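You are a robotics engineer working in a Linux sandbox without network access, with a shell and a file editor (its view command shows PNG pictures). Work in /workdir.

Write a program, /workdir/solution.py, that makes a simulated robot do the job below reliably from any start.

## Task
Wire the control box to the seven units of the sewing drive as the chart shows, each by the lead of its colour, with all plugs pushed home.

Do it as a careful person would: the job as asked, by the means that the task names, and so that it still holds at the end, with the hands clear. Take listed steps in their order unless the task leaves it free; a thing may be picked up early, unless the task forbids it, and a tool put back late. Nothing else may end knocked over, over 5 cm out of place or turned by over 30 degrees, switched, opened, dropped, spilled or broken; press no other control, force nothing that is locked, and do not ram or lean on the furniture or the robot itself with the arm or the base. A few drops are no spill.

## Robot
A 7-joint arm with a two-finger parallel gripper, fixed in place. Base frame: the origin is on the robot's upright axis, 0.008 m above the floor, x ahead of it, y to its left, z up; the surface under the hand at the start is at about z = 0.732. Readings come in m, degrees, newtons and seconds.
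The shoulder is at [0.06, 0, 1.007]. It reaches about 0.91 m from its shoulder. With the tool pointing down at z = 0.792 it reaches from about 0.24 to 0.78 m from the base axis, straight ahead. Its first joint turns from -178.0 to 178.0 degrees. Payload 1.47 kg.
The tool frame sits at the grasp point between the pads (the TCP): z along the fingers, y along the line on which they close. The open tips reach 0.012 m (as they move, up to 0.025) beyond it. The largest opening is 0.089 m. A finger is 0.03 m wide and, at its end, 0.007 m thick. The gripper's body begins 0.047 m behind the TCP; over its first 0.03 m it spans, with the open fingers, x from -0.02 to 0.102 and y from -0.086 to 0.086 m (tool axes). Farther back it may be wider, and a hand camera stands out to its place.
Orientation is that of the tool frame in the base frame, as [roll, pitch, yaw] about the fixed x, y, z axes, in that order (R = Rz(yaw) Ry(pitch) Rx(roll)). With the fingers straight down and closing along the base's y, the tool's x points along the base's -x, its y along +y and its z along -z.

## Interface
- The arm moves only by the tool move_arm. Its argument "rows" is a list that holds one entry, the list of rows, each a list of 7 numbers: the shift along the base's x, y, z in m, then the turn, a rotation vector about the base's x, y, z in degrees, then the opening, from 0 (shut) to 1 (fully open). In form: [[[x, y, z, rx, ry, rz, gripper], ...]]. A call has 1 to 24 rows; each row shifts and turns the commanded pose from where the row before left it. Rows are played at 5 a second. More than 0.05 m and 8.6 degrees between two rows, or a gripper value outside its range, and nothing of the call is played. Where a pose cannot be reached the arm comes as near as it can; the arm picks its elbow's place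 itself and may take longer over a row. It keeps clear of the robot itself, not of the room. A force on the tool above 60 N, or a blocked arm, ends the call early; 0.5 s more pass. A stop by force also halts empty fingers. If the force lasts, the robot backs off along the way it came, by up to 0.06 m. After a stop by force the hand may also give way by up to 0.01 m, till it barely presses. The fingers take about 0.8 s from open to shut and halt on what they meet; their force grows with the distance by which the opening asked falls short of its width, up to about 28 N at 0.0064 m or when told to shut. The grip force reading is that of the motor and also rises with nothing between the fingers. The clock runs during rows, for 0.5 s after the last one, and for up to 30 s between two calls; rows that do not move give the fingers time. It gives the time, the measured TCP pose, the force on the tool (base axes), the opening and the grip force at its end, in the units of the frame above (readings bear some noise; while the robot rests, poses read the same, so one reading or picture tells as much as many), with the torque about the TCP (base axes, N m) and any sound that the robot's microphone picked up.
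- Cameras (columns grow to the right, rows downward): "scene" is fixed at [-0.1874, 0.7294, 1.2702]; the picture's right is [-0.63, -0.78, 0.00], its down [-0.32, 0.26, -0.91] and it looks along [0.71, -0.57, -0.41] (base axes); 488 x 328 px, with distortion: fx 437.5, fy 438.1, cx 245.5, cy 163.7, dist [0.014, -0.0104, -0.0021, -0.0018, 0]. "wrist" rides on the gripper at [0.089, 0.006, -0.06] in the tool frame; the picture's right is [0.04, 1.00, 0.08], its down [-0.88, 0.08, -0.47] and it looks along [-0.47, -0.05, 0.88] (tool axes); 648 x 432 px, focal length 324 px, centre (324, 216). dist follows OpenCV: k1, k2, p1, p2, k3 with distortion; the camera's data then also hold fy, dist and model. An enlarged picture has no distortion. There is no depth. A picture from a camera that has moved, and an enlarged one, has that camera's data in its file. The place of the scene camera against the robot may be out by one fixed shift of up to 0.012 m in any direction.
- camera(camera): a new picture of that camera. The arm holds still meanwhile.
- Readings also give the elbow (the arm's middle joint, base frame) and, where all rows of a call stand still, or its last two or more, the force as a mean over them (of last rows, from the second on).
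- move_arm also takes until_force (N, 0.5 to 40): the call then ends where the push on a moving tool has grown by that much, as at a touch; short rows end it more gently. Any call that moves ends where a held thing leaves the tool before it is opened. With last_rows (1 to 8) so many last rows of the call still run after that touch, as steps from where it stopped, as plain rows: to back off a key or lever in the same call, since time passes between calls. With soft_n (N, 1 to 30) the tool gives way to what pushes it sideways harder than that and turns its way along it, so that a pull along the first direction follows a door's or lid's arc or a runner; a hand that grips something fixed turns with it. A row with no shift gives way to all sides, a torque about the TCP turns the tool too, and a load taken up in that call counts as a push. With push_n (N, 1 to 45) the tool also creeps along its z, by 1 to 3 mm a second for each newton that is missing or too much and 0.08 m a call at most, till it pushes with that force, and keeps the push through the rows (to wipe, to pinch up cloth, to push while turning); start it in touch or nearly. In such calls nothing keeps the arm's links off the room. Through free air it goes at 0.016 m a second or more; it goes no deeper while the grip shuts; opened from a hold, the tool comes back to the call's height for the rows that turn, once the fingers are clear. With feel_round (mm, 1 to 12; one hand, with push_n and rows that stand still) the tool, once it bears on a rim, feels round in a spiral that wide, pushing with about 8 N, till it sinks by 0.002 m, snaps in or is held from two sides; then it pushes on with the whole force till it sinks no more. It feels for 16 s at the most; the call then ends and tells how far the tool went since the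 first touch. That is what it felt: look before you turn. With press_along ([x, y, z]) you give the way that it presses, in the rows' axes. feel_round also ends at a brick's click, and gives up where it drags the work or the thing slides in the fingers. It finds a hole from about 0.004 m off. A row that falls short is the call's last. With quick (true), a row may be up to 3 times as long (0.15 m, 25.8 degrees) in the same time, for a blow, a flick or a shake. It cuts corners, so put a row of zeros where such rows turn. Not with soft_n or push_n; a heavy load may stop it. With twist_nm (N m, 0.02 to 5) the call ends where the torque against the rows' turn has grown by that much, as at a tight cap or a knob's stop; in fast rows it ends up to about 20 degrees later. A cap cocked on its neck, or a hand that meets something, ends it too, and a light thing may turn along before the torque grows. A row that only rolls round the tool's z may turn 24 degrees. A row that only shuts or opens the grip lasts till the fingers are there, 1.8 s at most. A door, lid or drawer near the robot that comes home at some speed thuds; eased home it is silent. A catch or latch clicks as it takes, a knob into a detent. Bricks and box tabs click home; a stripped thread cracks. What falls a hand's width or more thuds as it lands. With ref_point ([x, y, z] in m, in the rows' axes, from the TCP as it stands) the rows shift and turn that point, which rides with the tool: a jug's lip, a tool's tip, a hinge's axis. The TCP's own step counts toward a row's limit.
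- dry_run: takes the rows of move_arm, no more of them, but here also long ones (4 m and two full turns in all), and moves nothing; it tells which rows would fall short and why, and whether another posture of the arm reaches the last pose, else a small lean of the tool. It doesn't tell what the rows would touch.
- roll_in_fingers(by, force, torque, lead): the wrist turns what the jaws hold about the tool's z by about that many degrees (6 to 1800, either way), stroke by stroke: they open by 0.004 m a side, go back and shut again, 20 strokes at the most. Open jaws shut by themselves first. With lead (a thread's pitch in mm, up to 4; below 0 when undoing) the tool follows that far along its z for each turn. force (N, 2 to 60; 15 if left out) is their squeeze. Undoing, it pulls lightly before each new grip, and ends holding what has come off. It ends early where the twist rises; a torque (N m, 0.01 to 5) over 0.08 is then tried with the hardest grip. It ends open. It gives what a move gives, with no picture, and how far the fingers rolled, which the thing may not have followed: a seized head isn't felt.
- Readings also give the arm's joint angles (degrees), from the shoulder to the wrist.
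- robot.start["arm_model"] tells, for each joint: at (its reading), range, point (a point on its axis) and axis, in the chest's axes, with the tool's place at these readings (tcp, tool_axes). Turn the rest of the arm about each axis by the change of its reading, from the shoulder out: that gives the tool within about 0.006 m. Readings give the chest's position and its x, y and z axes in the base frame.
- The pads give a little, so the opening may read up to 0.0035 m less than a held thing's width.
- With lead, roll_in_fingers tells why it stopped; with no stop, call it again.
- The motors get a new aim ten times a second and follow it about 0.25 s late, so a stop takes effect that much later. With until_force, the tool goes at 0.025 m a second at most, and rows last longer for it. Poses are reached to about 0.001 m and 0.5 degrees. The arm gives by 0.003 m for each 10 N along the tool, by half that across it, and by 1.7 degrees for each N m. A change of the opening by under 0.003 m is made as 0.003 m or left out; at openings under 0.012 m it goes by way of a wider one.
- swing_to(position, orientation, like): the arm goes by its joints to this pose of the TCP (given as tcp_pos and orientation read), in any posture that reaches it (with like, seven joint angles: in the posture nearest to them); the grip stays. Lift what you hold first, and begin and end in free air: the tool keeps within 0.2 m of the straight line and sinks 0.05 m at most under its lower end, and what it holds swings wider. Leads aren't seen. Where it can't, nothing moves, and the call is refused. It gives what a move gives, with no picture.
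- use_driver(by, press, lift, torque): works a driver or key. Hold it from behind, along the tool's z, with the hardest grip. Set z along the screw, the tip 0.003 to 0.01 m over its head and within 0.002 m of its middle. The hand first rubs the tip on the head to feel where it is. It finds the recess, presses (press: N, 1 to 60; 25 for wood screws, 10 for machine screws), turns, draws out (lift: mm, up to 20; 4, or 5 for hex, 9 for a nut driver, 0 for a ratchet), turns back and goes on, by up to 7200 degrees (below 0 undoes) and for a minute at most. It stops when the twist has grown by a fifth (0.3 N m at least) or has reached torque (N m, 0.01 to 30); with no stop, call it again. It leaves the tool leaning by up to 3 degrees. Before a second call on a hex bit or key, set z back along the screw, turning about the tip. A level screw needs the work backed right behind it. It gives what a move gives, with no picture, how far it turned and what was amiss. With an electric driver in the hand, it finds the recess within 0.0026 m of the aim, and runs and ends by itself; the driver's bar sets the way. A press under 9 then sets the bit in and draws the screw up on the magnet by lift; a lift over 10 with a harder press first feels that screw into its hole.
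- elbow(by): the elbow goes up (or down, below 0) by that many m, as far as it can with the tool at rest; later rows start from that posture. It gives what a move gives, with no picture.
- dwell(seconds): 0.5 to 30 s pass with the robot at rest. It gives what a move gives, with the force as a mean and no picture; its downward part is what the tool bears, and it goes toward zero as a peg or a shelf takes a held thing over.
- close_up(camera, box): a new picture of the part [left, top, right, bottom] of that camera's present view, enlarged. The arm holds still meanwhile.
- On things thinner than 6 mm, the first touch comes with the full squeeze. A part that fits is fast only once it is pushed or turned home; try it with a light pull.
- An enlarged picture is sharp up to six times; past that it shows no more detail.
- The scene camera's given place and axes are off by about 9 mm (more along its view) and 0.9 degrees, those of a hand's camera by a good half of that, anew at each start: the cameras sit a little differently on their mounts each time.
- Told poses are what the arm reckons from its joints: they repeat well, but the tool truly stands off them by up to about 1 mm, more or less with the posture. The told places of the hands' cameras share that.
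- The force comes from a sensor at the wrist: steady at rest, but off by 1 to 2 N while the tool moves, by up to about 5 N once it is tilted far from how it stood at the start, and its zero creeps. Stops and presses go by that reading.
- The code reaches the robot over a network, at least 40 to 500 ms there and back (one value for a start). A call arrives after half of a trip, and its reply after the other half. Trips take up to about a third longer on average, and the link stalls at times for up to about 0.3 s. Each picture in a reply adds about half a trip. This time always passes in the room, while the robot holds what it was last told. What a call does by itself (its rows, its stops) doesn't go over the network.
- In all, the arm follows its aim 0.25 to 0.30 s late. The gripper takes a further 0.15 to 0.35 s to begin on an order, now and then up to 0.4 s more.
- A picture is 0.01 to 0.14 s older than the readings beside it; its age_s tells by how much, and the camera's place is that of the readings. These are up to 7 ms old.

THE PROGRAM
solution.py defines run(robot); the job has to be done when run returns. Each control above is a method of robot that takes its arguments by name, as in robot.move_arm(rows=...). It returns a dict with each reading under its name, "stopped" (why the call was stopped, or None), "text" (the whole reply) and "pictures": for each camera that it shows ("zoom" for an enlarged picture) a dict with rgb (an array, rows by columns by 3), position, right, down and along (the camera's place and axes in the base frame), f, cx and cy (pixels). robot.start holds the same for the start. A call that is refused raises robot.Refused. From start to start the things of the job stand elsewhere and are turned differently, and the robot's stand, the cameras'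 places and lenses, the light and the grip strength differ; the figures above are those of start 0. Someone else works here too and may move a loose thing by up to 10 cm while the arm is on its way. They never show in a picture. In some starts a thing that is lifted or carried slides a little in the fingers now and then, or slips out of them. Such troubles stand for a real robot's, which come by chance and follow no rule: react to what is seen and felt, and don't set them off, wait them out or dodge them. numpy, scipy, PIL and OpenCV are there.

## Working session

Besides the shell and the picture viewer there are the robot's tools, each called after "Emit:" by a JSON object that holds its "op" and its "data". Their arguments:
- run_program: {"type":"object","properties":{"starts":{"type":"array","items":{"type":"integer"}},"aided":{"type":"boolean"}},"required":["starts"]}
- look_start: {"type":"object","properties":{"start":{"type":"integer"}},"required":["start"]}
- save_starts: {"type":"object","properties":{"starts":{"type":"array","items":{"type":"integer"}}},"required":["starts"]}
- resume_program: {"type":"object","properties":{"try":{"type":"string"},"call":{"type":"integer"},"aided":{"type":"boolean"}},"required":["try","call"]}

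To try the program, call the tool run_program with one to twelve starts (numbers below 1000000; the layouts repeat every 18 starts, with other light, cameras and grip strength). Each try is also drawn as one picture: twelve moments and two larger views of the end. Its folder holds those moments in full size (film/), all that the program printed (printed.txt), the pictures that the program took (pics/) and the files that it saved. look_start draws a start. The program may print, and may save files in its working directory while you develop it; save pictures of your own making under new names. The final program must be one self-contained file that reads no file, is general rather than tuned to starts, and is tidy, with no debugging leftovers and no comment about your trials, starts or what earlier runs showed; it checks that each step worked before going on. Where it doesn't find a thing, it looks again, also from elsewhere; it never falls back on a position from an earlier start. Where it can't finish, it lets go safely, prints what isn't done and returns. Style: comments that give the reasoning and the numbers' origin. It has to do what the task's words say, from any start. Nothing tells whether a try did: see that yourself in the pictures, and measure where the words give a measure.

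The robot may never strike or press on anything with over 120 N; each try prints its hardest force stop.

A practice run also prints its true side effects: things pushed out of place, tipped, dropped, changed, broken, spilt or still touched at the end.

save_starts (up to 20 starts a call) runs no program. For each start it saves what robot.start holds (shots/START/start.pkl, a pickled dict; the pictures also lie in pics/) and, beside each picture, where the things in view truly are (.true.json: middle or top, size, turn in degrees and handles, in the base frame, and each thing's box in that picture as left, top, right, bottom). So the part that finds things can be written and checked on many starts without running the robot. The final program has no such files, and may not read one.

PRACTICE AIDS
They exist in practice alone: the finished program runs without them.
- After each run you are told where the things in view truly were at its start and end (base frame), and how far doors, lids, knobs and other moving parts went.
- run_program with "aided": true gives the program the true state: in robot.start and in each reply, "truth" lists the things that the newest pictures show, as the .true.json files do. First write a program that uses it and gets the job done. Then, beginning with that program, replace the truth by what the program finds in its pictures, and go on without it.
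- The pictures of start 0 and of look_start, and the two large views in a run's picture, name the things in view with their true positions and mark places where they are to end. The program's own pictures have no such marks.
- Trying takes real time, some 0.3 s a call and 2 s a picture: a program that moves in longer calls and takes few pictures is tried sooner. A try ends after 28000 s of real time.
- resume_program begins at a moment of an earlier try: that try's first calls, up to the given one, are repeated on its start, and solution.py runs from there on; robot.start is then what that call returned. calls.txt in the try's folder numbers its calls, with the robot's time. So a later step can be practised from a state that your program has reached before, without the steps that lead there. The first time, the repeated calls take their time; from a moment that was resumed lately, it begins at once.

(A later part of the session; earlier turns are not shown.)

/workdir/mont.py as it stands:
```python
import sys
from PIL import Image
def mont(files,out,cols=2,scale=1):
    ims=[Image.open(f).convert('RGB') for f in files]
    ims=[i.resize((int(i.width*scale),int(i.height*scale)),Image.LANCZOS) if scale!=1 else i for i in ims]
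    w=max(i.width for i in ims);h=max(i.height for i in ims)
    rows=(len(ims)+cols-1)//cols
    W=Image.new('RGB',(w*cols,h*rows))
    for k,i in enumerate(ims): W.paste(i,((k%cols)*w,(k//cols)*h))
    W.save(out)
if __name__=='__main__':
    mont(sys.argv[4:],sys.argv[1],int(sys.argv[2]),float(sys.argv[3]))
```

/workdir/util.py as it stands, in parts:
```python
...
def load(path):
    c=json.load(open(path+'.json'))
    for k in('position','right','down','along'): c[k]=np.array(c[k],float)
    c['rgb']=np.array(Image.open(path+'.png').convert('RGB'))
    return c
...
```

```bash
cd /workdir && D=$(ls -d runs/* | tail -1); python3 mont.py v/m.png 2 0.9 $(ls $D/pics/*zoom.png); grep OFF $D/log.txt; head -8 $D/log.txt | cut -c1-200;tail -19 $D/log.txt | cut -c1-230
```

```text
OFF 4 0 start [ 3.6 -1.2] end [-4.2  3.9 -0.3] [-1.4, -0.2, 0.3]
OFF 3 0 start [ 2.8 -0.2] end [-4.4  2.2 -0.6] [-1.1, -0.1, 0.3]
OFF 2 0 start [2.1 0.3] end [-0.8  0.3 -0.3] [2.3, -1.5, -1.3]
OFF 1 0 start [ 0.7 -0.3] end [-1.9  0.4 -0.2] [0.8, -1.2, -0.4]
OFF -1 0 start [-0.8 -0.3] end [-1.5 -0.3 -0.5] [1.4, 1.1, -0.4]
OFF -2 0 start [-2.1 -0.3] end [-4.3 -2.6 -0.3] [-0.3, -0.1, 0.1]
OFF -3 0 start [-3.1 -0.1] end [-4.1 -3.4 -0.1] [-0.5, -0.3, 0.4]
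OFF 0 3 start [-0.5  3.1] end [ 1.8 -0.   1.3] [7.4, -0.3, -4.7]
OFF 0 2 start [-0.3  1.7] end [-0.3 -0.   2.3] [3.7, 0.1, -1.4]
OFF 0 1 start [0.3 0.9] end [ 2.8 -0.2  0.7] [5.1, -0.1, -3.3]
OFF 0 -1 start [-0.5 -1.4] end [-3.1 -0.1 -1.6] [0.6, -0.4, -0.7]
OFF 0 -2 start [-0.3 -2. ] end [-1.2 -0.1 -2.4] [1.5, 0.0, -0.9]
OFF 0 -3 start [-0.4 -3.3] end [-0.5 -0.  -3.2] [2.6, -0.7, -1.4]
mv 4.3 [0.4154, -0.1379, 0.9534] [-179.8, 0.3, 39.5] F [-0.2, 0.1, -0.1] M [-0.01, -0.03, 0.0] w 0.0269 0.0 [37, -27, -52, 134, -23, 65, -41]  {}
mv 8.7 [0.4414, -0.3072, 0.8495] [180.0, 0.0, -101.1] F [-0.1, -0.2, -0.2] M [0.03, -0.02, 0.0] w 0.0269 0.0 [18, 24, -60, 121, 28, 50, 42]  {}
mv 10.1 [0.4401, -0.3071, 0.774] [180.0, 0.0, -101.1] F [0.1, 0.0, 0.0] M [0.02, 0.01, 0.0] w 0.0269 0.1 [10, 33, -50, 122, 38, 42, 36]  {}
mv 12.0 [0.4409, -0.3074, 0.7573] [180.0, 0.0, -101.1] F [0.3, 0.3, 0.9] M [0.02, 0.05, 0.01] w 0.0269 0.0 [8, 35, -47, 122, 40, 40, 34] stopped in row 1: the force on the tool  {}
mv 13.2 [0.4408, -0.3074, 0.7582] [180.0, 0.0, -101.1] F [0.0, -0.2, -0.1] M [0.03, 0.02, 0.0] w 0.0269 0.1 [8, 35, -47, 122, 40, 40, 34]  {}
mv 15.0 [0.4409, -0.3074, 0.7582] [180.0, 0.0, -101.1] F [0.1, -0.3, 0.0] M [0.06, 0.02, 0.0] w 0.0144 27.8 [8, 35, -47, 122, 40, 40, 34]  {'mean force': [0.15, -0.18, 0.04]}
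mv 16.4 [0.4405, -0.3072, 0.83] [180.0, 0.0, -101.1] F [0.3, -0.1, 0.1] M [0.03, 0.04, 0.0] w 0.0144 27.7 [15, 26, -57, 122, 30, 48, 41]  {}
mv 20.6 [0.5278, -0.0132, 0.8261] [-179.7, 0.1, 2.5] F [0.2, -0.4, 0.0] M [0.04, 0.03, 0.01] w 0.0147 28.6 [34, 15, -36, 127, 13, 42, -14]  {}
mv 64.7 [0.5606, -0.0121, 0.7926] [-180.0, -0.1, 2.5] F [0.2, -0.2, -0.1] M [0.03, 0.03, 0.01] w 0.0144 28.4 [28, 24, -30, 121, 19, 40, -17]  {}
mv 66.1 [0.5655, -0.0115, 0.7927] [-180.0, -0.1, 2.5] F [2.6, -0.7, -1.4] M [0.02, 0.07, -0.01] w 0.0144 27.8 [28, 25, -30, 120, 19, 40, -17] stopped in row 1: the force on the tool  {}
OFF 0 -3 start [-0.4 -3.3] end [-0.5 -0.  -3.2] [2.6, -0.7, -1.4]
mv 67.1 [0.56, -0.012, 0.7932] [179.9, -0.1, 2.5] F [0.7, -0.1, -0.2] M [0.01, 0.12, 0.0] w 0.0144 28.1 [28, 24, -30, 121, 18, 40, -17]  {}
mv 68.3 [0.562, -0.0117, 0.7957] [-180.0, -0.1, 2.5] F [0.3, -0.2, -0.3] M [0.03, 0.06, 0.01] w 0.0144 27.9 [28, 24, -30, 120, 18, 40, -17]  {}
mv 69.7 [0.5631, -0.0114, 0.7954] [-180.0, 0.1, 2.5] F [-2.0, -0.3, -1.2] M [0.03, 0.11, 0.0] w 0.0144 27.9 [28, 24, -30, 120, 18, 40, -17]  {'mean force': [-1.37, -0.36, -0.95]}
mv 71.1 [0.5638, -0.0117, 0.7945] [-180.0, 0.3, 2.4] F [-4.2, -0.5, -2.2] M [0.01, 0.18, -0.02] w 0.0144 27.6 [28, 24, -30, 120, 18, 41, -17]  {'mean force': [-4.26, -0.61, -2.15]}
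mv 72.5 [0.5673, -0.0111, 0.7944] [179.9, 0.2, 2.5] F [-2.2, -0.4, -2.4] M [-0.03, 0.19, 0.0] w 0.0144 28.2 [27, 25, -30, 119, 18, 41, -17]  {'mean force': [-2.28, -0.62, -2.36]}
mv 73.9 [0.568, -0.0113, 0.7943] [180.0, 0.4, 2.6] F [-4.1, 0.1, -2.6] M [0.02, 0.26, 0.02] w 0.0144 28.1 [27, 25, -30, 118, 18, 41, -17]  {'mean force': [-3.72, 0.09, -2.71]}
mv 75.3 [0.5685, -0.0112, 0.7944] [180.0, 0.5, 2.5] F [-6.3, -0.1, -1.5] M [0.05, 0.26, 0.02] w 0.0144 27.6 [27, 25, -30, 118, 18, 42, -17]  {'mean force': [-6.44, 0.06, -1.24]}
mv 76.8 [0.5692, -0.0112, 0.7946] [-180.0, 0.7, 2.5] F [-10.9, 0.1, 2.2] M [-0.05, 0.26, -0.01] w 0.0144 28.1 [27, 26, -30, 118, 18, 42, -17]  {'mean force': [-10.83, -0.06, 2.17]}
mv 78.2 [0.5701, -0.0115, 0.7947] [180.0, 0.9, 2.5] F [-14.2, 0.1, 3.5] M [-0.05, 0.31, 0.02] w 0.0144 28.2 [27, 26, -30, 117, 18, 42, -17]  {'mean force': [-14.19, -0.13, 3.43]}
mv 79.6 [0.5708, -0.0114, 0.7948] [-179.9, 1.0, 2.5] F [-16.7, 0.1, 4.6] M [-0.07, 0.32, 0.04] w 0.0144 27.5 [27, 26, -29, 117, 19, 42, -17]  {'mean force': [-16.89, -0.22, 4.67]}
mv 81.0 [0.5735, -0.0115, 0.7948] [-179.9, 1.0, 2.5] F [-16.0, -0.2, 4.7] M [-0.07, 0.34, 0.03] w 0.0144 27.7 [27, 26, -29, 116, 19, 43, -17]  {'mean force': [-17.12, -0.33, 5.14]}
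mv 82.4 [0.5748, -0.0112, 0.7949] [180.0, 1.1, 2.4] F [-16.0, -0.8, 4.5] M [0.01, 0.39, 0.01] w 0.0144 27.6 [26, 27, -29, 116, 19, 43, -17]  {'mean force': [-16.6, -0.85, 4.74], 'heard': 'snap'}
mv 83.8 [0.5746, -0.0112, 0.7949] [179.9, 0.2, 2.5] F [3.0, -0.5, -2.4] M [0.0, 0.34, -0.01] w 0.0144 27.5 [27, 26, -29, 117, 19, 42, -17]  {}
mv 85.4 [0.5737, -0.0112, 0.7952] [180.0, 0.2, 2.5] F [0.2, 0.0, -0.2] M [0.0, 0.03, 0.0] w 0.0264 0.1 [27, 26, -29, 117, 19, 42, -17]  {'mean force': [1.2, -0.18, -0.93]}
mv 86.7 [0.5742, -0.0112, 0.8453] [179.9, 0.1, 2.5] F [0.5, -0.1, 0.0] M [0.03, 0.06, 0.01] w 0.0264 0.0 [28, 20, -32, 116, 14, 48, -14]  {}
mv 88.2 [0.4889, -0.0149, 0.8444] [179.9, -0.1, 2.5] F [0.6, -0.1, -0.6] M [0.03, 0.09, 0.0] w 0.0264 0.1 [32, 4, -34, 136, 3, 41, -7]  {}
```

View /workdir/v/m.png

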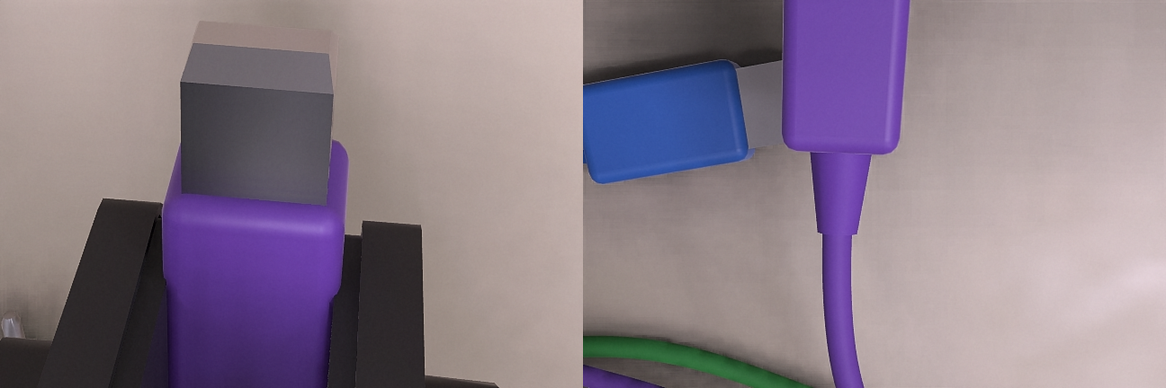

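```bash
cd /workdir
mkdir -p src && cat > src/a_head.py <<'EOF'
import cv2
import numpy as np
from scipy import ndimage
from scipy.optimize import least_squares, linear_sum_assignment, minimize
from scipy.spatial.transform import Rotation

UP = np.array([0.0, 0.0, 1.0])


def unit(v):
    return np.asarray(v, float) / np.linalg.norm(v)


def heading(degrees):
    """The level unit vector with this bearing from the base's x."""
    return np.array([np.cos(np.radians(degrees)), np.sin(np.radians(degrees)), 0.0])


def bearing(v):
    return float(np.degrees(np.arctan2(v[1], v[0])))


def wrap(degrees):
    return (degrees + 180.0) % 360.0 - 180.0


def turn(axis, degrees):
    return Rotation.from_rotvec(np.asarray(axis, float) * degrees, degrees=True).as_matrix()


def hand_down(side):
    """Tool axes with the fingers straight down and the camera's side (tool x) at this bearing."""
    return turn(UP, side) @ np.diag([1.0, -1.0, -1.0])


def disc(radius):
    size = 2 * int(round(radius)) + 1
    return cv2.getStructuringElement(cv2.MORPH_ELLIPSE, (size, size))


class View:
    """A picture with its pinhole camera. Pixel centres lie at half numbers."""

    def __init__(self, picture, fix=None):
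        self.rgb = picture["rgb"]
        self.f, self.centre = picture["f"], np.array([picture["cx"], picture["cy"]])
        self.size = np.array(self.rgb.shape[1::-1])
        self.told_place = np.array(picture["position"], float)
        told = np.stack([picture[k] for k in ("right", "down", "along")], 1)
        self.told_axes = Rotation.from_matrix(told).as_matrix()
        self.correct(np.zeros(6) if fix is None else fix)

    def correct(self, fix):
        """Apply the mount's error: a shift and a rotation vector in the camera's own axes."""
        self.place = self.told_place + self.told_axes @ fix[:3]
        self.axes = self.told_axes @ Rotation.from_rotvec(fix[3:]).as_matrix()
        return self

    def pixel(self, points):
        local = (np.asarray(points) - self.place) @ self.axes
        return self.centre + self.f * local[..., :2] / np.maximum(local[..., 2:], 1e-3)

    def shows(self, points, margin=0):
        px = self.pixel(points)
        return np.all((px >= margin) & (px <= self.size - margin), axis=-1)

    def ray(self, pixels):
        flat = (np.asarray(pixels, float) - self.centre) / self.f
        rays = np.concatenate([flat, np.ones_like(flat[..., :1])], -1) @ self.axes.T
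        return rays / np.linalg.norm(rays, axis=-1, keepdims=True)

    def on_plane(self, pixels, point, normal=UP):
        rays = self.ray(pixels)
        return self.place + rays * (((point - self.place) @ normal) / (rays @ normal))[..., None]

    def sample(self, points, image=None):
        """The picture (or an image of its size) at a two-dimensional array of points."""
        px = (self.pixel(points) - 0.5).astype(np.float32)
        image = self.rgb if image is None else image
        return cv2.remap(image, px[..., 0], px[..., 1], cv2.INTER_LINEAR, borderMode=cv2.BORDER_REPLICATE)


def triangulate(sightings):
    """The point nearest to the rays through (view, pixel) pairs."""
    lhs, rhs = np.zeros((3, 3)), np.zeros(3)
    for view, pixel in sightings:
        ray = view.ray(pixel)
        across = np.eye(3) - np.outer(ray, ray)
        lhs += across
        rhs += across @ view.place
    return np.linalg.solve(lhs, rhs)

EOF
cat > src/c_marks.py <<'EOF'

def darkness(rgb, radius):
    """How much darker each pixel is than the surface round it (0 to 1), for marks up to that radius."""
    grey = cv2.GaussianBlur(rgb.astype(np.float32).mean(2), (0, 0), 0.7)
    surface = cv2.morphologyEx(grey, cv2.MORPH_CLOSE, disc(radius))
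    return 1.0 - grey / np.maximum(surface, 1.0)


def dark_marks(view, distance):
    """Print and holes seen from about that distance: their middle pixels and their areas in pixels."""
    scale = view.f / distance
    dark = darkness(view.rgb, max(4, 0.009 * scale))
    count, labels, stats, _ = cv2.connectedComponentsWithStats((dark > 0.22).astype(np.uint8))
    middles, areas = [], []
    for i in range(1, count):
        x, y, w, h, area = stats[i]
        if area < 4 or max(w, h) > 0.034 * scale or min(x, y) < 2 or x + w > view.size[0] - 2 or y + h > view.size[1] - 2:
            continue
        patch = np.where(labels[y:y + h, x:x + w] == i, dark[y:y + h, x:x + w], 0.0)
        depth = np.percentile(patch[patch > 0], 90)
        if depth > 0.3:
            # The edge lies where half the mark's own darkness is reached, whatever the blur.
            cover = np.clip(2.0 * patch / depth - 0.5, 0.0, 1.0)
            row, column = ndimage.center_of_mass(cover)
            middles.append((x + column + 0.5, y + row + 0.5))
            areas.append(cover.sum())
    return np.array(middles).reshape(-1, 2), np.array(areas)


def rows_of_seven(view, pixels, height):
    """Rows of seven evenly spaced marks that run across the robot's view, each from left to right.

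    The box bears three such rows: its sockets, the digits over them and the digits on its top. A level
    row stays even on whatever level plane it is cast, so the height need only be roughly right.
    """
    usable = np.flatnonzero(view.ray(pixels)[:, 2] < -0.2)
    points = view.on_plane(pixels[usable], UP * height)[:, :2]
    gaps = np.linalg.norm(points[:, None] - points[None], axis=2)
    rows = []
    for i, j in zip(*np.nonzero((gaps > 6 * 0.026) & (gaps < 6 * 0.044))):
        span, middle = points[j] - points[i], (points[i] + points[j]) / 2
        if abs(wrap(bearing(span) - bearing(middle) + 90)) > 45:
            continue
        length = gaps[i, j]
        along = (points - points[i]) @ span / length
        aside = np.abs((points - points[i]) @ np.array([-span[1], span[0]]) / length)
        members = np.flatnonzero((aside < 0.004) & (along > -0.02) & (along < length + 0.02))
        if len(members) == 7:
            members = members[np.argsort(along[members])]
            if np.abs(along[members] - np.linspace(0, length, 7)).max() < 0.003:
                rows.append(usable[members])
    return rows

EOF
cat > t_rough.py <<'EOF'
exec(open('src/a_head.py').read());exec(open('src/c_marks.py').read())
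import pickle,time
np.set_printoptions(precision=3,suppress=True)
for i in range(18):
    v=View(pickle.load(open(f'shots/{i}/start.pkl','rb'))['pictures']['wrist'])
    t=time.time();px,ar=dark_marks(v,0.38);rows=rows_of_seven(v,px,0.82)
    print(i,len(px),round(time.time()-t,2),[(v.on_plane(px[r],UP*.82).mean(0)[:2],round(bearing(np.diff(v.on_plane(px[r[[0,6]]],UP*.82),axis=0)[0])+90)) for r in rows])
EOF
python3 t_rough.py
```

```text
0 96 0.04 [(array([0.558, 0.087]), 3), (array([0.578, 0.091]), 3), (array([0.61 , 0.095]), 3)]
1 87 0.03 [(array([0.558, 0.264]), -7), (array([0.577, 0.258]), -7)]
2 103 0.04 [(array([0.648, 0.015]), -4), (array([0.668, 0.01 ]), -4), (array([0.701, 0.005]), -4)]
3 124 0.04 [(array([0.619, 0.157]), 0), (array([0.653, 0.16 ]), 0)]
4 99 0.03 [(array([0.44 , 0.401]), 38), (array([0.46 , 0.403]), 38), (array([0.488, 0.415]), 38)]
5 114 0.04 [(array([0.556, 0.142]), -3), (array([0.573, 0.137]), -3)]
6 105 0.04 [(array([0.523, 0.395]), 39), (array([0.539, 0.406]), 39), (array([0.564, 0.424]), 39)]
7 108 0.03 [(array([0.583, 0.176]), 3), (array([0.607, 0.18 ]), 4), (array([0.641, 0.184]), 4)]
8 104 0.03 [(array([0.399, 0.512]), 49), (array([0.415, 0.531]), 50)]
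9 98 0.03 [(array([0.574, 0.036]), -4), (array([0.592, 0.05 ]), -4), (array([0.624, 0.058]), -4)]
10 86 0.03 [(array([0.502, 0.452]), 42), (array([0.53 , 0.469]), 42)]
11 53 0.02 []
12 90 0.03 [(array([0.4  , 0.513]), 41), (array([0.421, 0.526]), 41), (array([0.448, 0.546]), 41)]
13 67 0.02 []
14 46 0.02 []
15 122 0.04 [(array([0.533, 0.092]), 2), (array([0.551, 0.106]), 2), (array([0.581, 0.116]), 2)]
16 117 0.04 []
17 56 0.02 []
```

```bash
cd /workdir && cat > src/b_arm.py <<'EOF'

FULL_OPENING = 0.0888


class Arm:
    """Moves the tool to absolute poses and takes pictures with the hand's camera.

    A pose is a place, the bearing of the camera's side of the hand, and a lean (a rotation vector in
    degrees). The wrist's last joint reads about the place's bearing less that side, so keeping the two
    within half a turn of each other keeps the joint in its range.
    """

    def __init__(self, robot):
        self.robot, self.reading = robot, robot.start
        self.aim, self.aim_axes = self.place, self.axes
        self.rests = 3
        self.opening = FULL_OPENING
        self.side = bearing(self.axes[:, 0]) % 360.0 - (360.0 if self.reading["joint angles"][6] > 0 else 0.0)
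        self.lean = np.zeros(3)
        self.fix = np.zeros(6)
        self.first_view = View(robot.start["pictures"]["wrist"])
        self.told_mount = self.axes.T @ (self.first_view.told_place - self.place), self.axes.T @ self.first_view.told_axes

    @property
    def place(self):
        return np.array(self.reading["tcp_pos"], float)

    @property
    def axes(self):
        return Rotation.from_euler("xyz", self.reading["orientation"], degrees=True).as_matrix()

    @property
    def force(self):
        return np.array(self.reading.get("mean force", self.reading["contact_force"]), float)

    @property
    def width(self):
        return self.reading["grip_width"]

    @property
    def mount(self):
        """The camera's place and axes in the tool frame."""
        place, axes = self.told_mount
        return place + axes @ self.fix[:3], axes @ Rotation.from_rotvec(self.fix[3:]).as_matrix()

    def play(self, rows, **options):
        grip = min(1.0, self.opening / FULL_OPENING)
        self.reading = self.robot.move_arm(rows=[[[*map(float, row), grip] for row in rows]], **options)
        trace("mv", self.reading, options)  # DEV
        return self.reading

    def move(self, place, side=None, lean=None, opening=None, step=0.04, **options):
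        """Go there in a straight line. Returns whether it got there without being stopped."""
        place = np.array(place, float)
        side = self.side if side is None else bearing(place) + wrap(side - bearing(place))
        lean = self.lean if lean is None else np.array(lean, float)
        self.opening = self.opening if opening is None else opening
        swing = abs(side - self.side) + np.linalg.norm(lean - self.lean)
        count = int(max(1, np.ceil(np.linalg.norm(place - self.aim) / step), np.ceil(swing / min(7.5, 300 * step))))
        poses = np.linspace([*self.aim, self.side, *self.lean], [*place, side, *lean], count + 1)[1:]
        for first in range(0, count, 22):
            part = poses[first:first + 22]
            start, rows = np.array([*self.aim, self.side, *self.lean]), []
            for pose in part:
                axes = turn(pose[4:], 1.0) @ hand_down(pose[3])
                rows.append([*(pose[:3] - self.aim), *Rotation.from_matrix(axes @ self.aim_axes.T).as_rotvec(degrees=True)])
                self.aim, self.aim_axes, self.side, self.lean = pose[:3], axes, pose[3], pose[4:]
            self.play(rows + [[0] * 6], **options)
            if self.reading["stopped"] or any("out of reach" in key for key in self.reading):
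                self.note_stop(start, part[-1])
                return False
        if np.linalg.norm(self.force) < 2.0:
            # At rest in free air the tool stands at its aim but for a scatter of half a millimetre.
            self.rests = min(self.rests + 1, 5) if np.linalg.norm(self.place - self.aim) < 0.003 else 1
            self.aim = self.aim + (self.place - self.aim) / self.rests
            error = Rotation.from_matrix(self.axes @ self.aim_axes.T).as_rotvec()
            self.aim_axes = Rotation.from_rotvec(error / self.rests).as_matrix() @ self.aim_axes
        return True

    def note_stop(self, start, end):
        """After a stop the robot's aim lies on the line of the rows, as far along as the tool got."""
        line = end - start
        share = np.clip((self.place - start[:3]) @ line[:3] / max(line[:3] @ line[:3], 1e-9), 0.0, 1.0)
        pose = start + share * line
        self.aim, self.side, self.lean, self.rests = pose[:3], pose[3], pose[4:], 0
        if np.abs(line[3:]).max() > 0.5:
            self.side += wrap(bearing((turn(self.lean, -1.0) @ self.axes)[:, 0]) - self.side)
            self.aim_axes = self.axes

    def shift(self, by, **options):
        return self.move(self.aim + by, **options)

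    def grip(self, opening):
        self.opening = opening
        self.play([[0] * 6] * 2)

    def aim_camera(self, eye, side, target=None, opening=None):
        """Bring the camera to a place; with a target, lean the hand so that the camera looks at it."""
        offset, axes = self.mount
        lean = np.zeros(3)
        if target is not None:
            lean = Rotation.align_vectors([unit(target - eye)], [hand_down(side) @ axes[:, 2]])[0].as_rotvec(degrees=True)
        return self.move(eye - turn(lean, 1.0) @ hand_down(side) @ offset, side, lean, opening)

    def look(self, target=None, zoom=1.0):
        """A picture, whole or enlarged about a point."""
        if target is None:
            return View(self.robot.camera(camera="wrist")["pictures"]["wrist"], self.fix)
        offset, axes = self.mount
        local = (self.axes @ axes).T @ (target - self.place - self.axes @ offset)
        whole = self.first_view
        size = np.round(whole.size / zoom / (3, 2)) * (3, 2)
        corner = np.clip(np.round(whole.centre + whole.f * local[:2] / local[2] - size / 2), 0, whole.size - size)
        box = [int(x) for x in (*corner, *(corner + size))]
        return View(self.robot.close_up(camera="wrist", box=box)["pictures"]["zoom"], self.fix)

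EOF
cat > src/z_dev.py <<'EOF'

def log(*a):  # DEV
    with open("log.txt", "a") as f:  # DEV
        print(*[np.round(x, 4).tolist() if isinstance(x, np.ndarray) else round(float(x), 4) if isinstance(x, float) else x for x in a], file=f)  # DEV
def trace(tag, r, options=""):  # DEV
    skip = ('stopped', 'text', 'time', 'tcp_pos', 'orientation', 'contact_force', 'moment', 'grip_width', 'finger_force', 'joint angles', 'elbow', 'chest position', 'chest axes', 'truth', 'pictures', 'arm_model', "joints allow a turn about the tool's z of", 'mean force')  # DEV
    log("   ", tag, r['time'], r['tcp_pos'], r['orientation'], 'F', r['contact_force'], 'w', r['grip_width'], [round(a) for a in r['joint angles']], options or "", (r['stopped'] or '')[:50], {k: v for k, v in r.items() if k not in skip and not k.startswith('stopped')} or "")  # DEV
def dump(name, x):  # DEV
    import pickle  # DEV
    pickle.dump(x, open(name + ".pkl", "wb"))  # DEV
EOF
cat > e5.py <<'EOF'
def run(robot):
    arm=Arm(robot)
    sg=np.sign(arm.side)
    view=arm.first_view
    az0=bearing(arm.place)
    for az in (az0,az0+35,az0-35,az0+70,az0-70,None):
        px,_=dark_marks(view,0.38);rows=rows_of_seven(view,px,0.82)
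        if rows: break
        eye=heading(az)*0.33+UP*1.12
        arm.aim_camera(eye,az+150*sg,heading(az)*0.62+UP*.78)
        view=arm.look()
    P=np.mean([view.on_plane(px[r],UP*.82) for r in rows],0)
    t=unit(P[0]-P[6]);n=np.cross(t,UP);O=P[3]-UP*.035+n*.01
    log('rough',O,bearing(n),az)
    def see(target,back,up,left,u=150,zoom=None,aim=True):
        eye=target-n*back+UP*up+t*left
        ok=arm.aim_camera(eye,bearing(target)+u*sg,target if aim else None)
        v=arm.look(target,zoom) if zoom else arm.look()
        log('view',target,back,up,left,u,ok)
    see(O,.24,.22,.06*sg,zoom=1.5)
    see(O,.17,.15,-.04*sg)
    see(O+n*.2+UP*.09,.45,.27,0,zoom=1.5)
    for s in (-sg,sg):
        see(O+t*s*.28,.22,.20,-s*.10,zoom=1.3)
        see(O+t*s*.32,.18,.14,-s*.03)
    T=O+UP*.04+n*.018
    for u in (110,55,0,-55,-110):
        sd=bearing(O)+u*sg
        arm.aim_camera(T+heading(sd)*.09+UP*.2,sd);arm.look(T,1.3)
    for s in (.33,0,-.33):
        arm.aim_camera(O+t*s-n*.01+UP*.25,bearing(n));arm.look()
    dump('fr',(O,n,t))
EOF
cat src/a_head.py src/b_arm.py src/c_marks.py src/z_dev.py e5.py > solution.py
```

```text
(no output)
```

Emit:
{"op": "run_program", "data": {"starts": [11,16,17], "aided": true}}

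```text
start 11: the program ran to its end; ended at 42 s after 35 calls; force stops 0; side effects: none; picture: runs/008_start11/film.png
truly, at the start (base frame, m): blue lead middle [0.207, 0.506, 0.754]; blue plug middle [0.029, 0.656, 0.755], turned 17.0 degrees; blue plug middle [0.438, 0.424, 0.755], turned -123.0 degrees; green lead middle [0.313, 0.438, 0.754]; green plug middle [0.111, 0.593, 0.755], turned 45.0 degrees; green plug middle [0.481, 0.264, 0.755], turned -177.0 degrees; yellow lead middle [0.122, 0.358, 0.753]; yellow plug middle [-0.081, 0.471, 0.755], turned 94.0 degrees; yellow plug middle [0.288, 0.174, 0.755], turned -117.0 degrees; red lead middle [0.304, 0.433, 0.754]; red plug middle [0.165, 0.642, 0.755], turned 55.0 degrees; red plug middle [0.448, 0.224, 0.755], turned -156.0 degrees; white lead middle [0.245, 0.256, 0.752]; white plug middle [0.036, 0.402, 0.755], turned 55.0 degrees; white plug middle [0.452, 0.107, 0.755], turned -125.0 degrees; orange lead middle [0.23, 0.481, 0.753]
truly, at the end (base frame, m): blue lead middle [0.207, 0.506, 0.754]; blue plug middle [0.029, 0.656, 0.755], turned 17.0 degrees; blue plug middle [0.438, 0.424, 0.755], turned -123.0 degrees; green lead middle [0.313, 0.438, 0.754]; green plug middle [0.111, 0.593, 0.755], turned 45.0 degrees; green plug middle [0.481, 0.264, 0.755], turned -177.0 degrees; yellow lead middle [0.122, 0.358, 0.753]; yellow plug middle [-0.081, 0.471, 0.755], turned 94.0 degrees; yellow plug middle [0.288, 0.174, 0.755], turned -117.0 degrees; red lead middle [0.304, 0.433, 0.754]; red plug middle [0.165, 0.642, 0.755], turned 55.0 degrees; red plug middle [0.448, 0.224, 0.755], turned -156.0 degrees; white lead middle [0.245, 0.256, 0.752]; white plug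 middle [0.036, 0.402, 0.755], turned 55.0 degrees; white plug middle [0.452, 0.107, 0.755], turned -125.0 degrees; orange lead middle [0.23, 0.481, 0.753]

start 16: the program ran to its end; ended at 51 s after 34 calls; force stops 0; side effects: none; picture: runs/008_start16/film.png
truly, at the start (base frame, m): blue lead middle [0.516, 0.164, 0.752]; blue plug middle [0.558, 0.417, 0.755], turned -9.0 degrees; blue plug middle [0.465, -0.089, 0.755], turned 169.0 degrees; green lead middle [0.545, -0.027, 0.752]; green plug middle [0.585, 0.225, 0.755], turned -14.0 degrees; green plug middle [0.579, -0.265, 0.755], turned -140.0 degrees; yellow lead middle [0.505, 0.15, 0.753]; yellow plug middle [0.597, 0.387, 0.755], turned -6.0 degrees; yellow plug middle [0.4, -0.084, 0.755], turned 147.0 degrees; red lead middle [0.542, -0.091, 0.754]; red plug middle [0.552, 0.158, 0.755], turned -8.0 degrees; red plug middle [0.446, -0.311, 0.755], turned 136.0 degrees; white lead middle [0.367, -0.142, 0.752]; white plug middle [0.393, 0.1, 0.755], turned -29.0 degrees; white plug middle [0.422, -0.388, 0.755], turned -170.0 degrees; orange lead middle [0.604, 0.1, 0.752]
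truly, at the end (base frame, m): blue lead middle [0.516, 0.164, 0.752]; blue plug middle [0.558, 0.417, 0.755], turned -9.0 degrees; blue plug middle [0.465, -0.089, 0.755], turned 169.0 degrees; green lead middle [0.545, -0.027, 0.752]; green plug middle [0.585, 0.225, 0.755], turned -14.0 degrees; green plug middle [0.579, -0.265, 0.755], turned -140.0 degrees; yellow lead middle [0.505, 0.15, 0.753]; yellow plug middle [0.597, 0.387, 0.755], turned -6.0 degrees; yellow plug middle [0.4, -0.084, 0.755], turned 147.0 degrees; red lead middle [0.542, -0.091, 0.754]; red plug middle [0.552, 0.158, 0.755], turned -8.0 degrees; red plug middle [0.446, -0.311, 0.755], turned 136.0 degrees; white lead middle [0.367, -0.142, 0.752]; white plug middle [0.393, 0.1, 0.755], turned -29.0 degrees; white plug middle [0.422, -0.388, 0.755], turned -170.0 degrees; orange lead middle [0.604, 0.1, 0.752]

start 17: the program ran to its end; ended at 46 s after 36 calls; force stops 0; side effects: none; picture: runs/008_start17/film.png
truly, at the start (base frame, m): blue lead middle [0.393, -0.187, 0.735]; blue plug middle [0.57, 0.0, 0.738], turned -45.0 degrees; blue plug middle [0.203, -0.359, 0.738], turned 126.0 degrees; green lead middle [0.436, -0.284, 0.736]; green plug middle [0.623, -0.146, 0.738], turned -68.0 degrees; green plug middle [0.328, -0.49, 0.738], turned 108.0 degrees; yellow lead middle [0.338, -0.153, 0.735]; yellow plug middle [0.497, 0.048, 0.738], turned -37.0 degrees; yellow plug middle [0.151, -0.328, 0.738], turned 130.0 degrees; red lead middle [0.301, -0.329, 0.735]; red plug middle [0.467, -0.134, 0.738], turned -41.0 degrees; red plug middle [0.133, -0.523, 0.738], turned 139.0 degrees; white lead middle [0.261, -0.198, 0.736]; white plug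 middle [0.391, 0.012, 0.738], turned -42.0 degrees; white plug middle [0.101, -0.389, 0.738], turned 119.0 degrees; orange lead middle [0.512, -0.165, 0.735]
truly, at the end (base frame, m): blue lead middle [0.393, -0.187, 0.735]; blue plug middle [0.57, 0.0, 0.738], turned -45.0 degrees; blue plug middle [0.203, -0.359, 0.738], turned 126.0 degrees; green lead middle [0.436, -0.284, 0.736]; green plug middle [0.623, -0.146, 0.738], turned -68.0 degrees; green plug middle [0.328, -0.49, 0.738], turned 108.0 degrees; yellow lead middle [0.338, -0.153, 0.735]; yellow plug middle [0.497, 0.048, 0.738], turned -37.0 degrees; yellow plug middle [0.151, -0.328, 0.738], turned 130.0 degrees; red lead middle [0.301, -0.329, 0.735]; red plug middle [0.467, -0.134, 0.738], turned -41.0 degrees; red plug middle [0.133, -0.523, 0.738], turned 139.0 degrees; white lead middle [0.261, -0.198, 0.736]; white plug middle [0.391, 0.012, 0.738], turned -42.0 degrees; white plug middle [0.101, -0.389, 0.738], turned 119.0 degrees; orange lead middle [0.512, -0.165, 0.735]
```

```bash
cd /workdir && D=runs/008_start11; python3 mont.py v/m.png 4 0.7 $(ls $D/pics/*.png | tail -15); cut -c1-200 runs/008_start16/log.txt | grep mv| cut -d' ' -f5-8,17-; grep -h reach runs/008*/log.txt | cut -c1-150
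```

```text
mv 1.9 [0.4087, -0.0892, w 0.0888 [-87, -61, 50, 128, 36, 85, 127]   
mv 4.8 [0.3862, 0.162, w 0.0888 [-67, -81, 48, 123, 52, 104, 117]   
mv 7.6 [0.5331, -0.018, w 0.0888 [-97, -72, 69, 126, 70, 81, 111]   
mv 9.9 [0.614, 0.0413, w 0.0888 [-102, -88, 81, 107, 69, 76, 142]   
mv 12.7 [0.5375, 0.0231, w 0.0888 [-93, -73, 53, 113, 60, 86, 129]   
mv 15.4 [0.5653, 0.2405, w 0.0888 [-82, -83, 74, 110, 76, 81, 128]   
mv 17.6 [0.6225, 0.329, w 0.0888 [-93, -91, 80, 82, 72, 79, 152]   
mv 21.9 [0.5427, -0.1977, w 0.0888 [-122, -80, 75, 118, 71, 76, 127]   
mv 23.9 [0.5792, -0.2941, w 0.0888 [-143, -73, 87, 108, 84, 72, 111]   
mv 27.7 [0.6946, -0.0132, w 0.0888 [-142, -64, 93, 65, 64, 98, 82]   
mv 30.7 [0.6987, -0.0178, w 0.0888 [-144, -62, 97, 64, 62, 96, 28]   
mv 33.7 [0.7044, -0.018, w 0.0888 [-146, -59, 103, 62, 57, 94, -24]   
mv 36.7 [0.7076, -0.0137, w 0.0888 [-148, -56, 109, 61, 52, 92, -77]   
mv 39.6 [0.7056, -0.0082, w 0.0888 [-148, -53, 115, 62, 46, 89, -130]   
mv 44.2 [0.616, 0.3214, w 0.0888 [-114, -60, 100, 61, 59, 96, 11]   
mv 47.5 [0.586, -0.008, w 0.0888 [-116, -50, 87, 99, 50, 86, -29]   
mv 50.8 [0.5564, -0.3356, w 0.0888 [-167, -50, 103, 79, 48, 87, -55]   
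    mv 21.7 [0.1694, 0.5235, 0.9384] [167.1, 14.2, -130.4] F [0.0, -0.3, -0.1] w 0.0887 [176, -33, -92, 122, -43, 44, -125]   {'out of reach, approach
    mv 23.1 [0.1697, 0.5233, 0.9384] [166.9, 14.3, -130.5] F [0.4, 0.0, 0.0] w 0.0887 [175, -32, -92, 123, -42, 43, -125]   {'out of reach, approached
    mv 24.6 [0.1727, 0.5235, 0.9395] [166.6, 13.9, -131.6] F [0.4, -0.2, 0.1] w 0.0887 [175, -33, -92, 122, -43, 44, -124]   {'out of reach, approache
    mv 26.0 [0.176, 0.5233, 0.9404] [166.6, 13.2, -133.1] F [0.1, -0.1, -0.2] w 0.0887 [175, -35, -91, 121, -44, 46, -122]   {'out of reach, approache
    mv 27.4 [0.1813, 0.5236, 0.9415] [166.1, 12.7, -136.9] F [-0.1, -0.2, 0.0] w 0.0887 [175, -37, -91, 121, -47, 47, -117]   {'out of reach, approach
    mv 28.8 [0.1842, 0.5239, 0.9425] [165.5, 11.9, -139.1] F [-0.1, 0.1, 0.0] w 0.0887 [175, -37, -91, 120, -46, 47, -116]   {'out of reach, approache
    mv 30.2 [0.1862, 0.5236, 0.9434] [165.6, 11.3, -141.0] F [-0.2, -0.1, -0.2] w 0.0887 [176, -36, -91, 120, -45, 48, -114]   {'out of reach, approac
    mv 31.5 [0.185, 0.5238, 0.9433] [165.6, 11.2, -141.5] F [0.2, 0.0, -0.2] w 0.0887 [176, -35, -92, 120, -44, 47, -114]   {'out of reach, approached
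```

View /workdir/v/m.png

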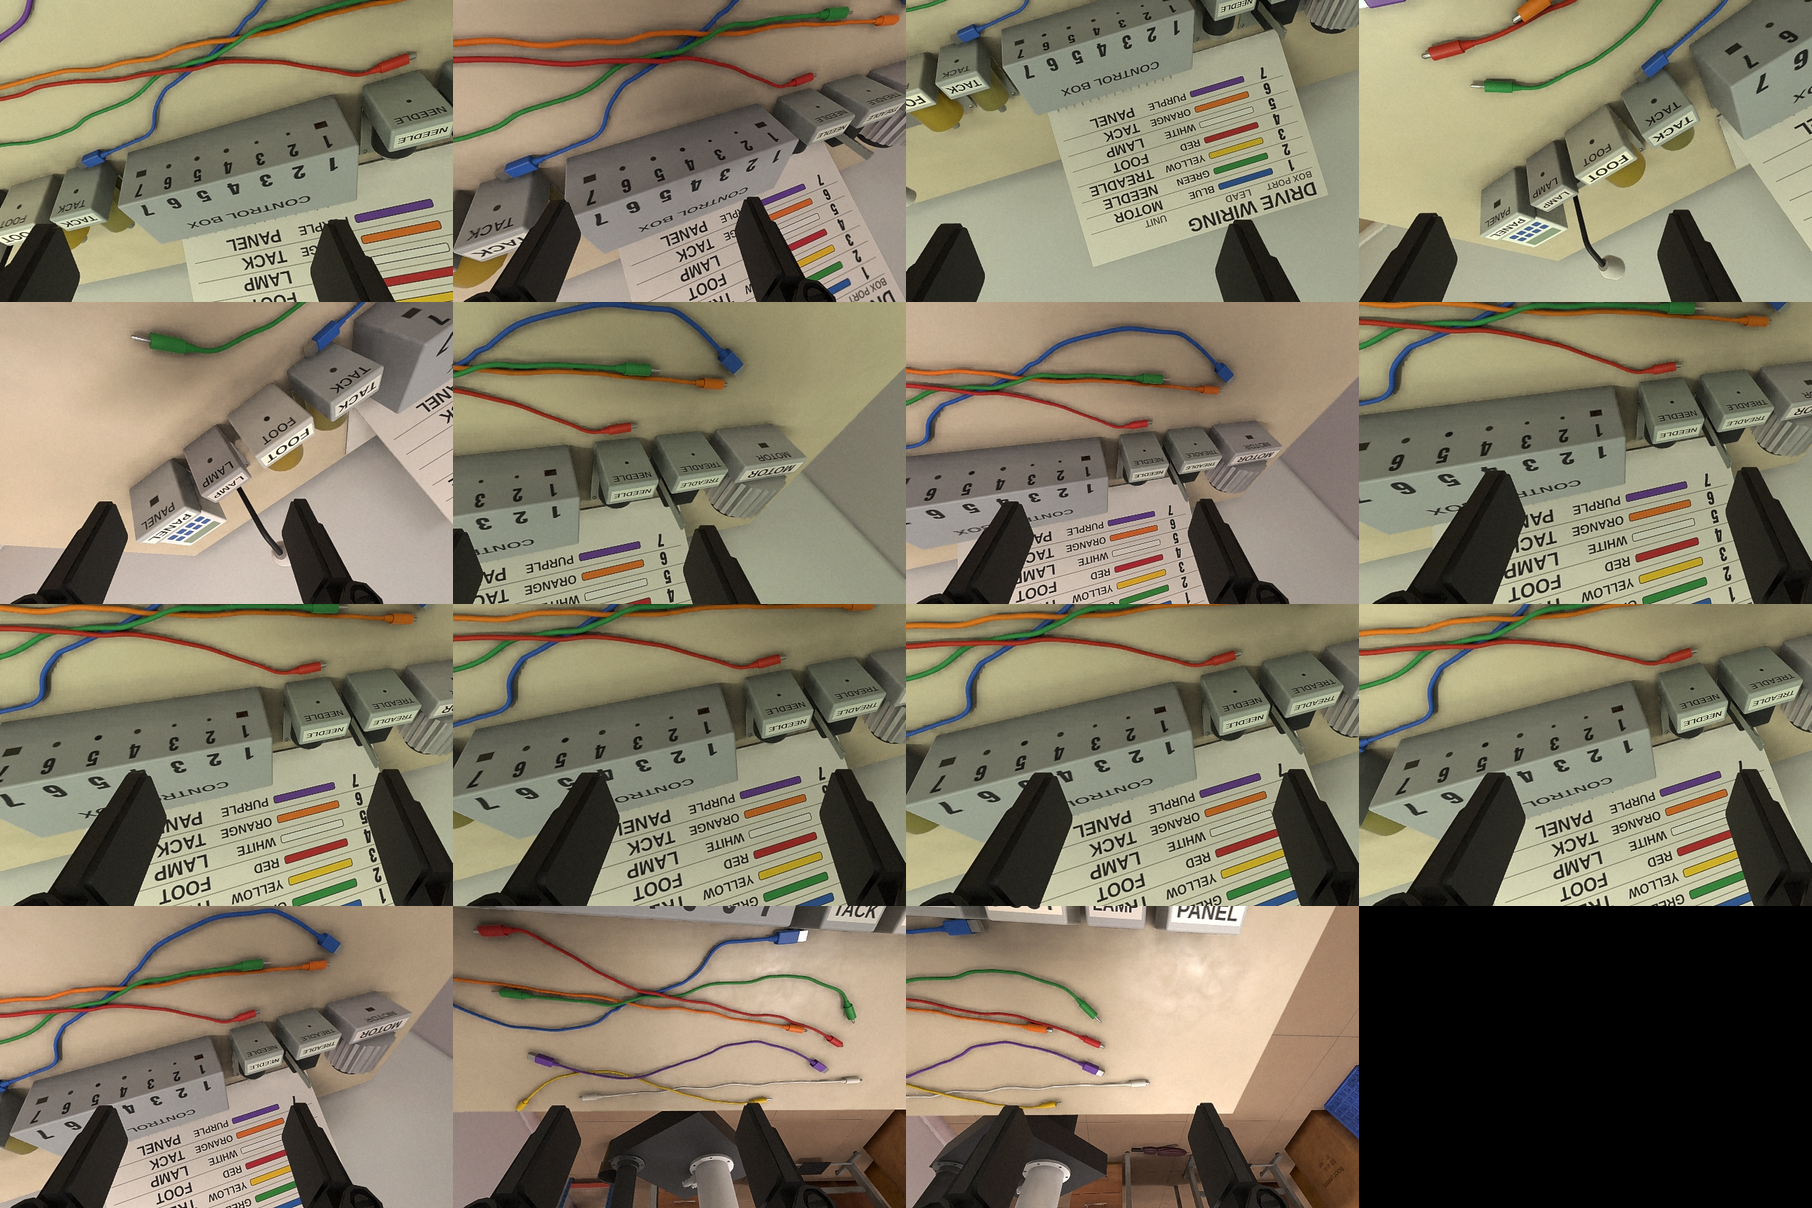

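```bash
cd /workdir && cat > e6.py <<'EOF'
def run(robot):
    arm=Arm(robot)
    sg=np.sign(arm.side)
    def el():
        arm.reading=robot.elbow(by=0.2);trace('elbow',arm.reading);log(arm.reading['elbow'])
    def sw():
        az=bearing(arm.place);q=arm.reading['joint angles']
        try:
            arm.reading=robot.swing_to(position=arm.reading['tcp_pos'],orientation=arm.reading['orientation'],like=[az,0,0,q[3],0,60,az-arm.side]);trace('swing',arm.reading)
        except robot.Refused as e: log('refused',e)
    az=bearing(arm.place)
    arm.move(heading(az)*.45+UP*1.0,az+100*sg)
    el();el();sw()
    for a,r,z,u in [(40,.5,.95,130),(-30,.5,.95,130),(40,.5,.95,130),(0,.5,.95,100),(0,.5,.95,0),(-30,.7,.8,-30),(30,.35,.8,90),(-30,.7,.8,-30),(30,.35,.8,90),(-30,.7,.8,-30),(-30,.35,.8,-90),(30,.7,.8,30),(-30,.35,.8,-90),(30,.7,.8,30)]:
        arm.move(heading(a+10)*r+UP*(z+.05),a+10+u*sg)
    el();sw()
EOF
cat src/a_head.py src/b_arm.py src/c_marks.py src/z_dev.py e6.py > solution.py
```

```text
(no output)
```

Emit:
{"op": "run_program", "data": {"starts": [16], "aided": true}}

```text
start 16: the program ran to its end; ended at 64 s after 20 calls; force stops 0; side effects: none; picture: runs/009_start16/film.png
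truly, at the start (base frame, m): blue lead middle [0.516, 0.164, 0.752]; blue plug middle [0.558, 0.417, 0.755], turned -9.0 degrees; blue plug middle [0.465, -0.089, 0.755], turned 169.0 degrees; green lead middle [0.545, -0.027, 0.752]; green plug middle [0.585, 0.225, 0.755], turned -14.0 degrees; green plug middle [0.579, -0.265, 0.755], turned -140.0 degrees; yellow lead middle [0.505, 0.15, 0.753]; yellow plug middle [0.597, 0.387, 0.755], turned -6.0 degrees; yellow plug middle [0.4, -0.084, 0.755], turned 147.0 degrees; red lead middle [0.542, -0.091, 0.754]; red plug middle [0.552, 0.158, 0.755], turned -8.0 degrees; red plug middle [0.446, -0.311, 0.755], turned 136.0 degrees; white lead middle [0.367, -0.142, 0.752]; white plug middle [0.393, 0.1, 0.755], turned -29.0 degrees; white plug middle [0.422, -0.388, 0.755], turned -170.0 degrees; orange lead middle [0.604, 0.1, 0.752]
truly, at the end (base frame, m): blue lead middle [0.516, 0.164, 0.752]; blue plug middle [0.558, 0.417, 0.755], turned -9.0 degrees; blue plug middle [0.465, -0.089, 0.755], turned 169.0 degrees; green lead middle [0.545, -0.027, 0.752]; green plug middle [0.585, 0.225, 0.755], turned -14.0 degrees; green plug middle [0.579, -0.265, 0.755], turned -140.0 degrees; yellow lead middle [0.505, 0.15, 0.753]; yellow plug middle [0.597, 0.387, 0.755], turned -6.0 degrees; yellow plug middle [0.4, -0.084, 0.755], turned 147.0 degrees; red lead middle [0.542, -0.091, 0.754]; red plug middle [0.552, 0.158, 0.755], turned -8.0 degrees; red plug middle [0.446, -0.311, 0.755], turned 136.0 degrees; white lead middle [0.367, -0.142, 0.752]; white plug middle [0.393, 0.1, 0.755], turned -29.0 degrees; orange lead middle [0.604, 0.1, 0.752]; orange plug middle [0.68, 0.338, 0.755], turned -24.0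 degrees
```

```bash
cd /workdir && D=$(ls -d runs/* | tail -1); cut -c1-200 $D/log.txt | sed 's/F \[[^]]*\]//'
```

```text
    mv 2.7 [0.4342, -0.1182, 1.0001] [-180.0, -0.3, -115.0]  w 0.0888 [-83, -31, 55, 127, 26, 74, 75]   
    elbow 4.2 [0.4337, -0.1189, 1.0003] [-179.9, -0.2, -115.2]  w 0.0888 [-49, -18, 28, 128, 9, 69, 90]   {'out of reach, approached as far as the arm can': 'row 1'}
[0.0468, 0.053, 1.3001]
    elbow 5.3 [0.4337, -0.1188, 1.0006] [-179.8, -0.2, -115.2]  w 0.0888 [-49, -19, 28, 128, 9, 69, 90]   {'out of reach, approached as far as the arm can': 'row 1'}
[0.0468, 0.0541, 1.2991]
    swing 6.9 [0.4337, -0.1189, 1.0007] [-179.7, -0.2, -115.2]  w 0.0888 [-18, -16, 1, 128, 0, 68, 98]   
    mv 10.5 [0.3203, 0.3833, 1.0009] [-179.9, 0.0, -80.2]  w 0.0888 [7, -4, 47, 114, 3, 68, 134]   
    mv 14.7 [0.4688, -0.1707, 1.0004] [180.0, -0.2, -150.1]  w 0.0888 [-28, -6, 5, 118, 0, 68, 127]   
    mv 18.7 [0.3206, 0.3833, 1.0006] [180.0, -0.2, -80.1]  w 0.0888 [6, -3, 48, 114, 3, 69, 134]   
    mv 21.5 [0.4921, 0.0869, 1.0001] [-179.9, 0.0, -89.7]  w 0.0888 [-11, -7, 21, 119, 3, 68, 99]   
    mv 25.3 [0.4917, 0.0871, 1.0005] [-180.0, 0.1, 10.0]  w 0.0888 [-4, -7, 15, 119, 2, 68, 0]   
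    mv 28.5 [0.6577, -0.2397, 0.8508] [-180.0, 0.0, 9.8]  w 0.0888 [-22, 41, 1, 78, -1, 61, -31]   
    mv 32.7 [0.2669, 0.2248, 0.8504] [-179.8, -0.3, -49.7]  w 0.0888 [15, -25, 34, 159, 20, 44, 82]   
    mv 36.8 [0.6571, -0.2396, 0.8503] [-179.8, 0.2, 10.1]  w 0.0888 [-22, 41, 0, 78, 0, 62, -32]   
    mv 41.0 [0.2684, 0.2247, 0.8508] [180.0, -0.1, -49.9]  w 0.0888 [15, -25, 34, 158, 20, 44, 82]   
    mv 45.2 [0.6591, -0.2395, 0.8506] [-180.0, -0.2, 10.1]  w 0.0888 [-22, 41, 0, 78, 0, 61, -32]   
    mv 48.0 [0.3297, -0.1196, 0.8504] [-179.8, -0.2, 70.1]  w 0.0888 [-25, -24, 1, 161, 1, 43, -95]   
    mv 52.3 [0.5358, 0.4506, 0.8504] [-179.9, 0.1, 9.8]  w 0.0888 [25, 47, 28, 73, -22, 65, 45]   
    mv 56.6 [0.3279, -0.1194, 0.8508] [-179.8, 0.2, 69.9]  w 0.0888 [-27, -24, 4, 161, 2, 43, -95]   
    mv 61.0 [0.5359, 0.4498, 0.8502] [-179.9, 0.2, 9.8]  w 0.0888 [23, 47, 31, 73, -24, 66, 46]   
    elbow 62.2 [0.5362, 0.4502, 0.8505] [-179.8, 0.2, 9.8]  w 0.0888 [29, 45, 21, 73, -16, 64, 42]   {'out of reach, approached as far as the arm can': 'row 1'}
[0.262, 0.136, 1.1781]
    swing 63.6 [0.5362, 0.4501, 0.8506] [-179.6, 0.3, 9.9]  w 0.0888 [42, 43, 2, 74, -1, 63, 34]   
```

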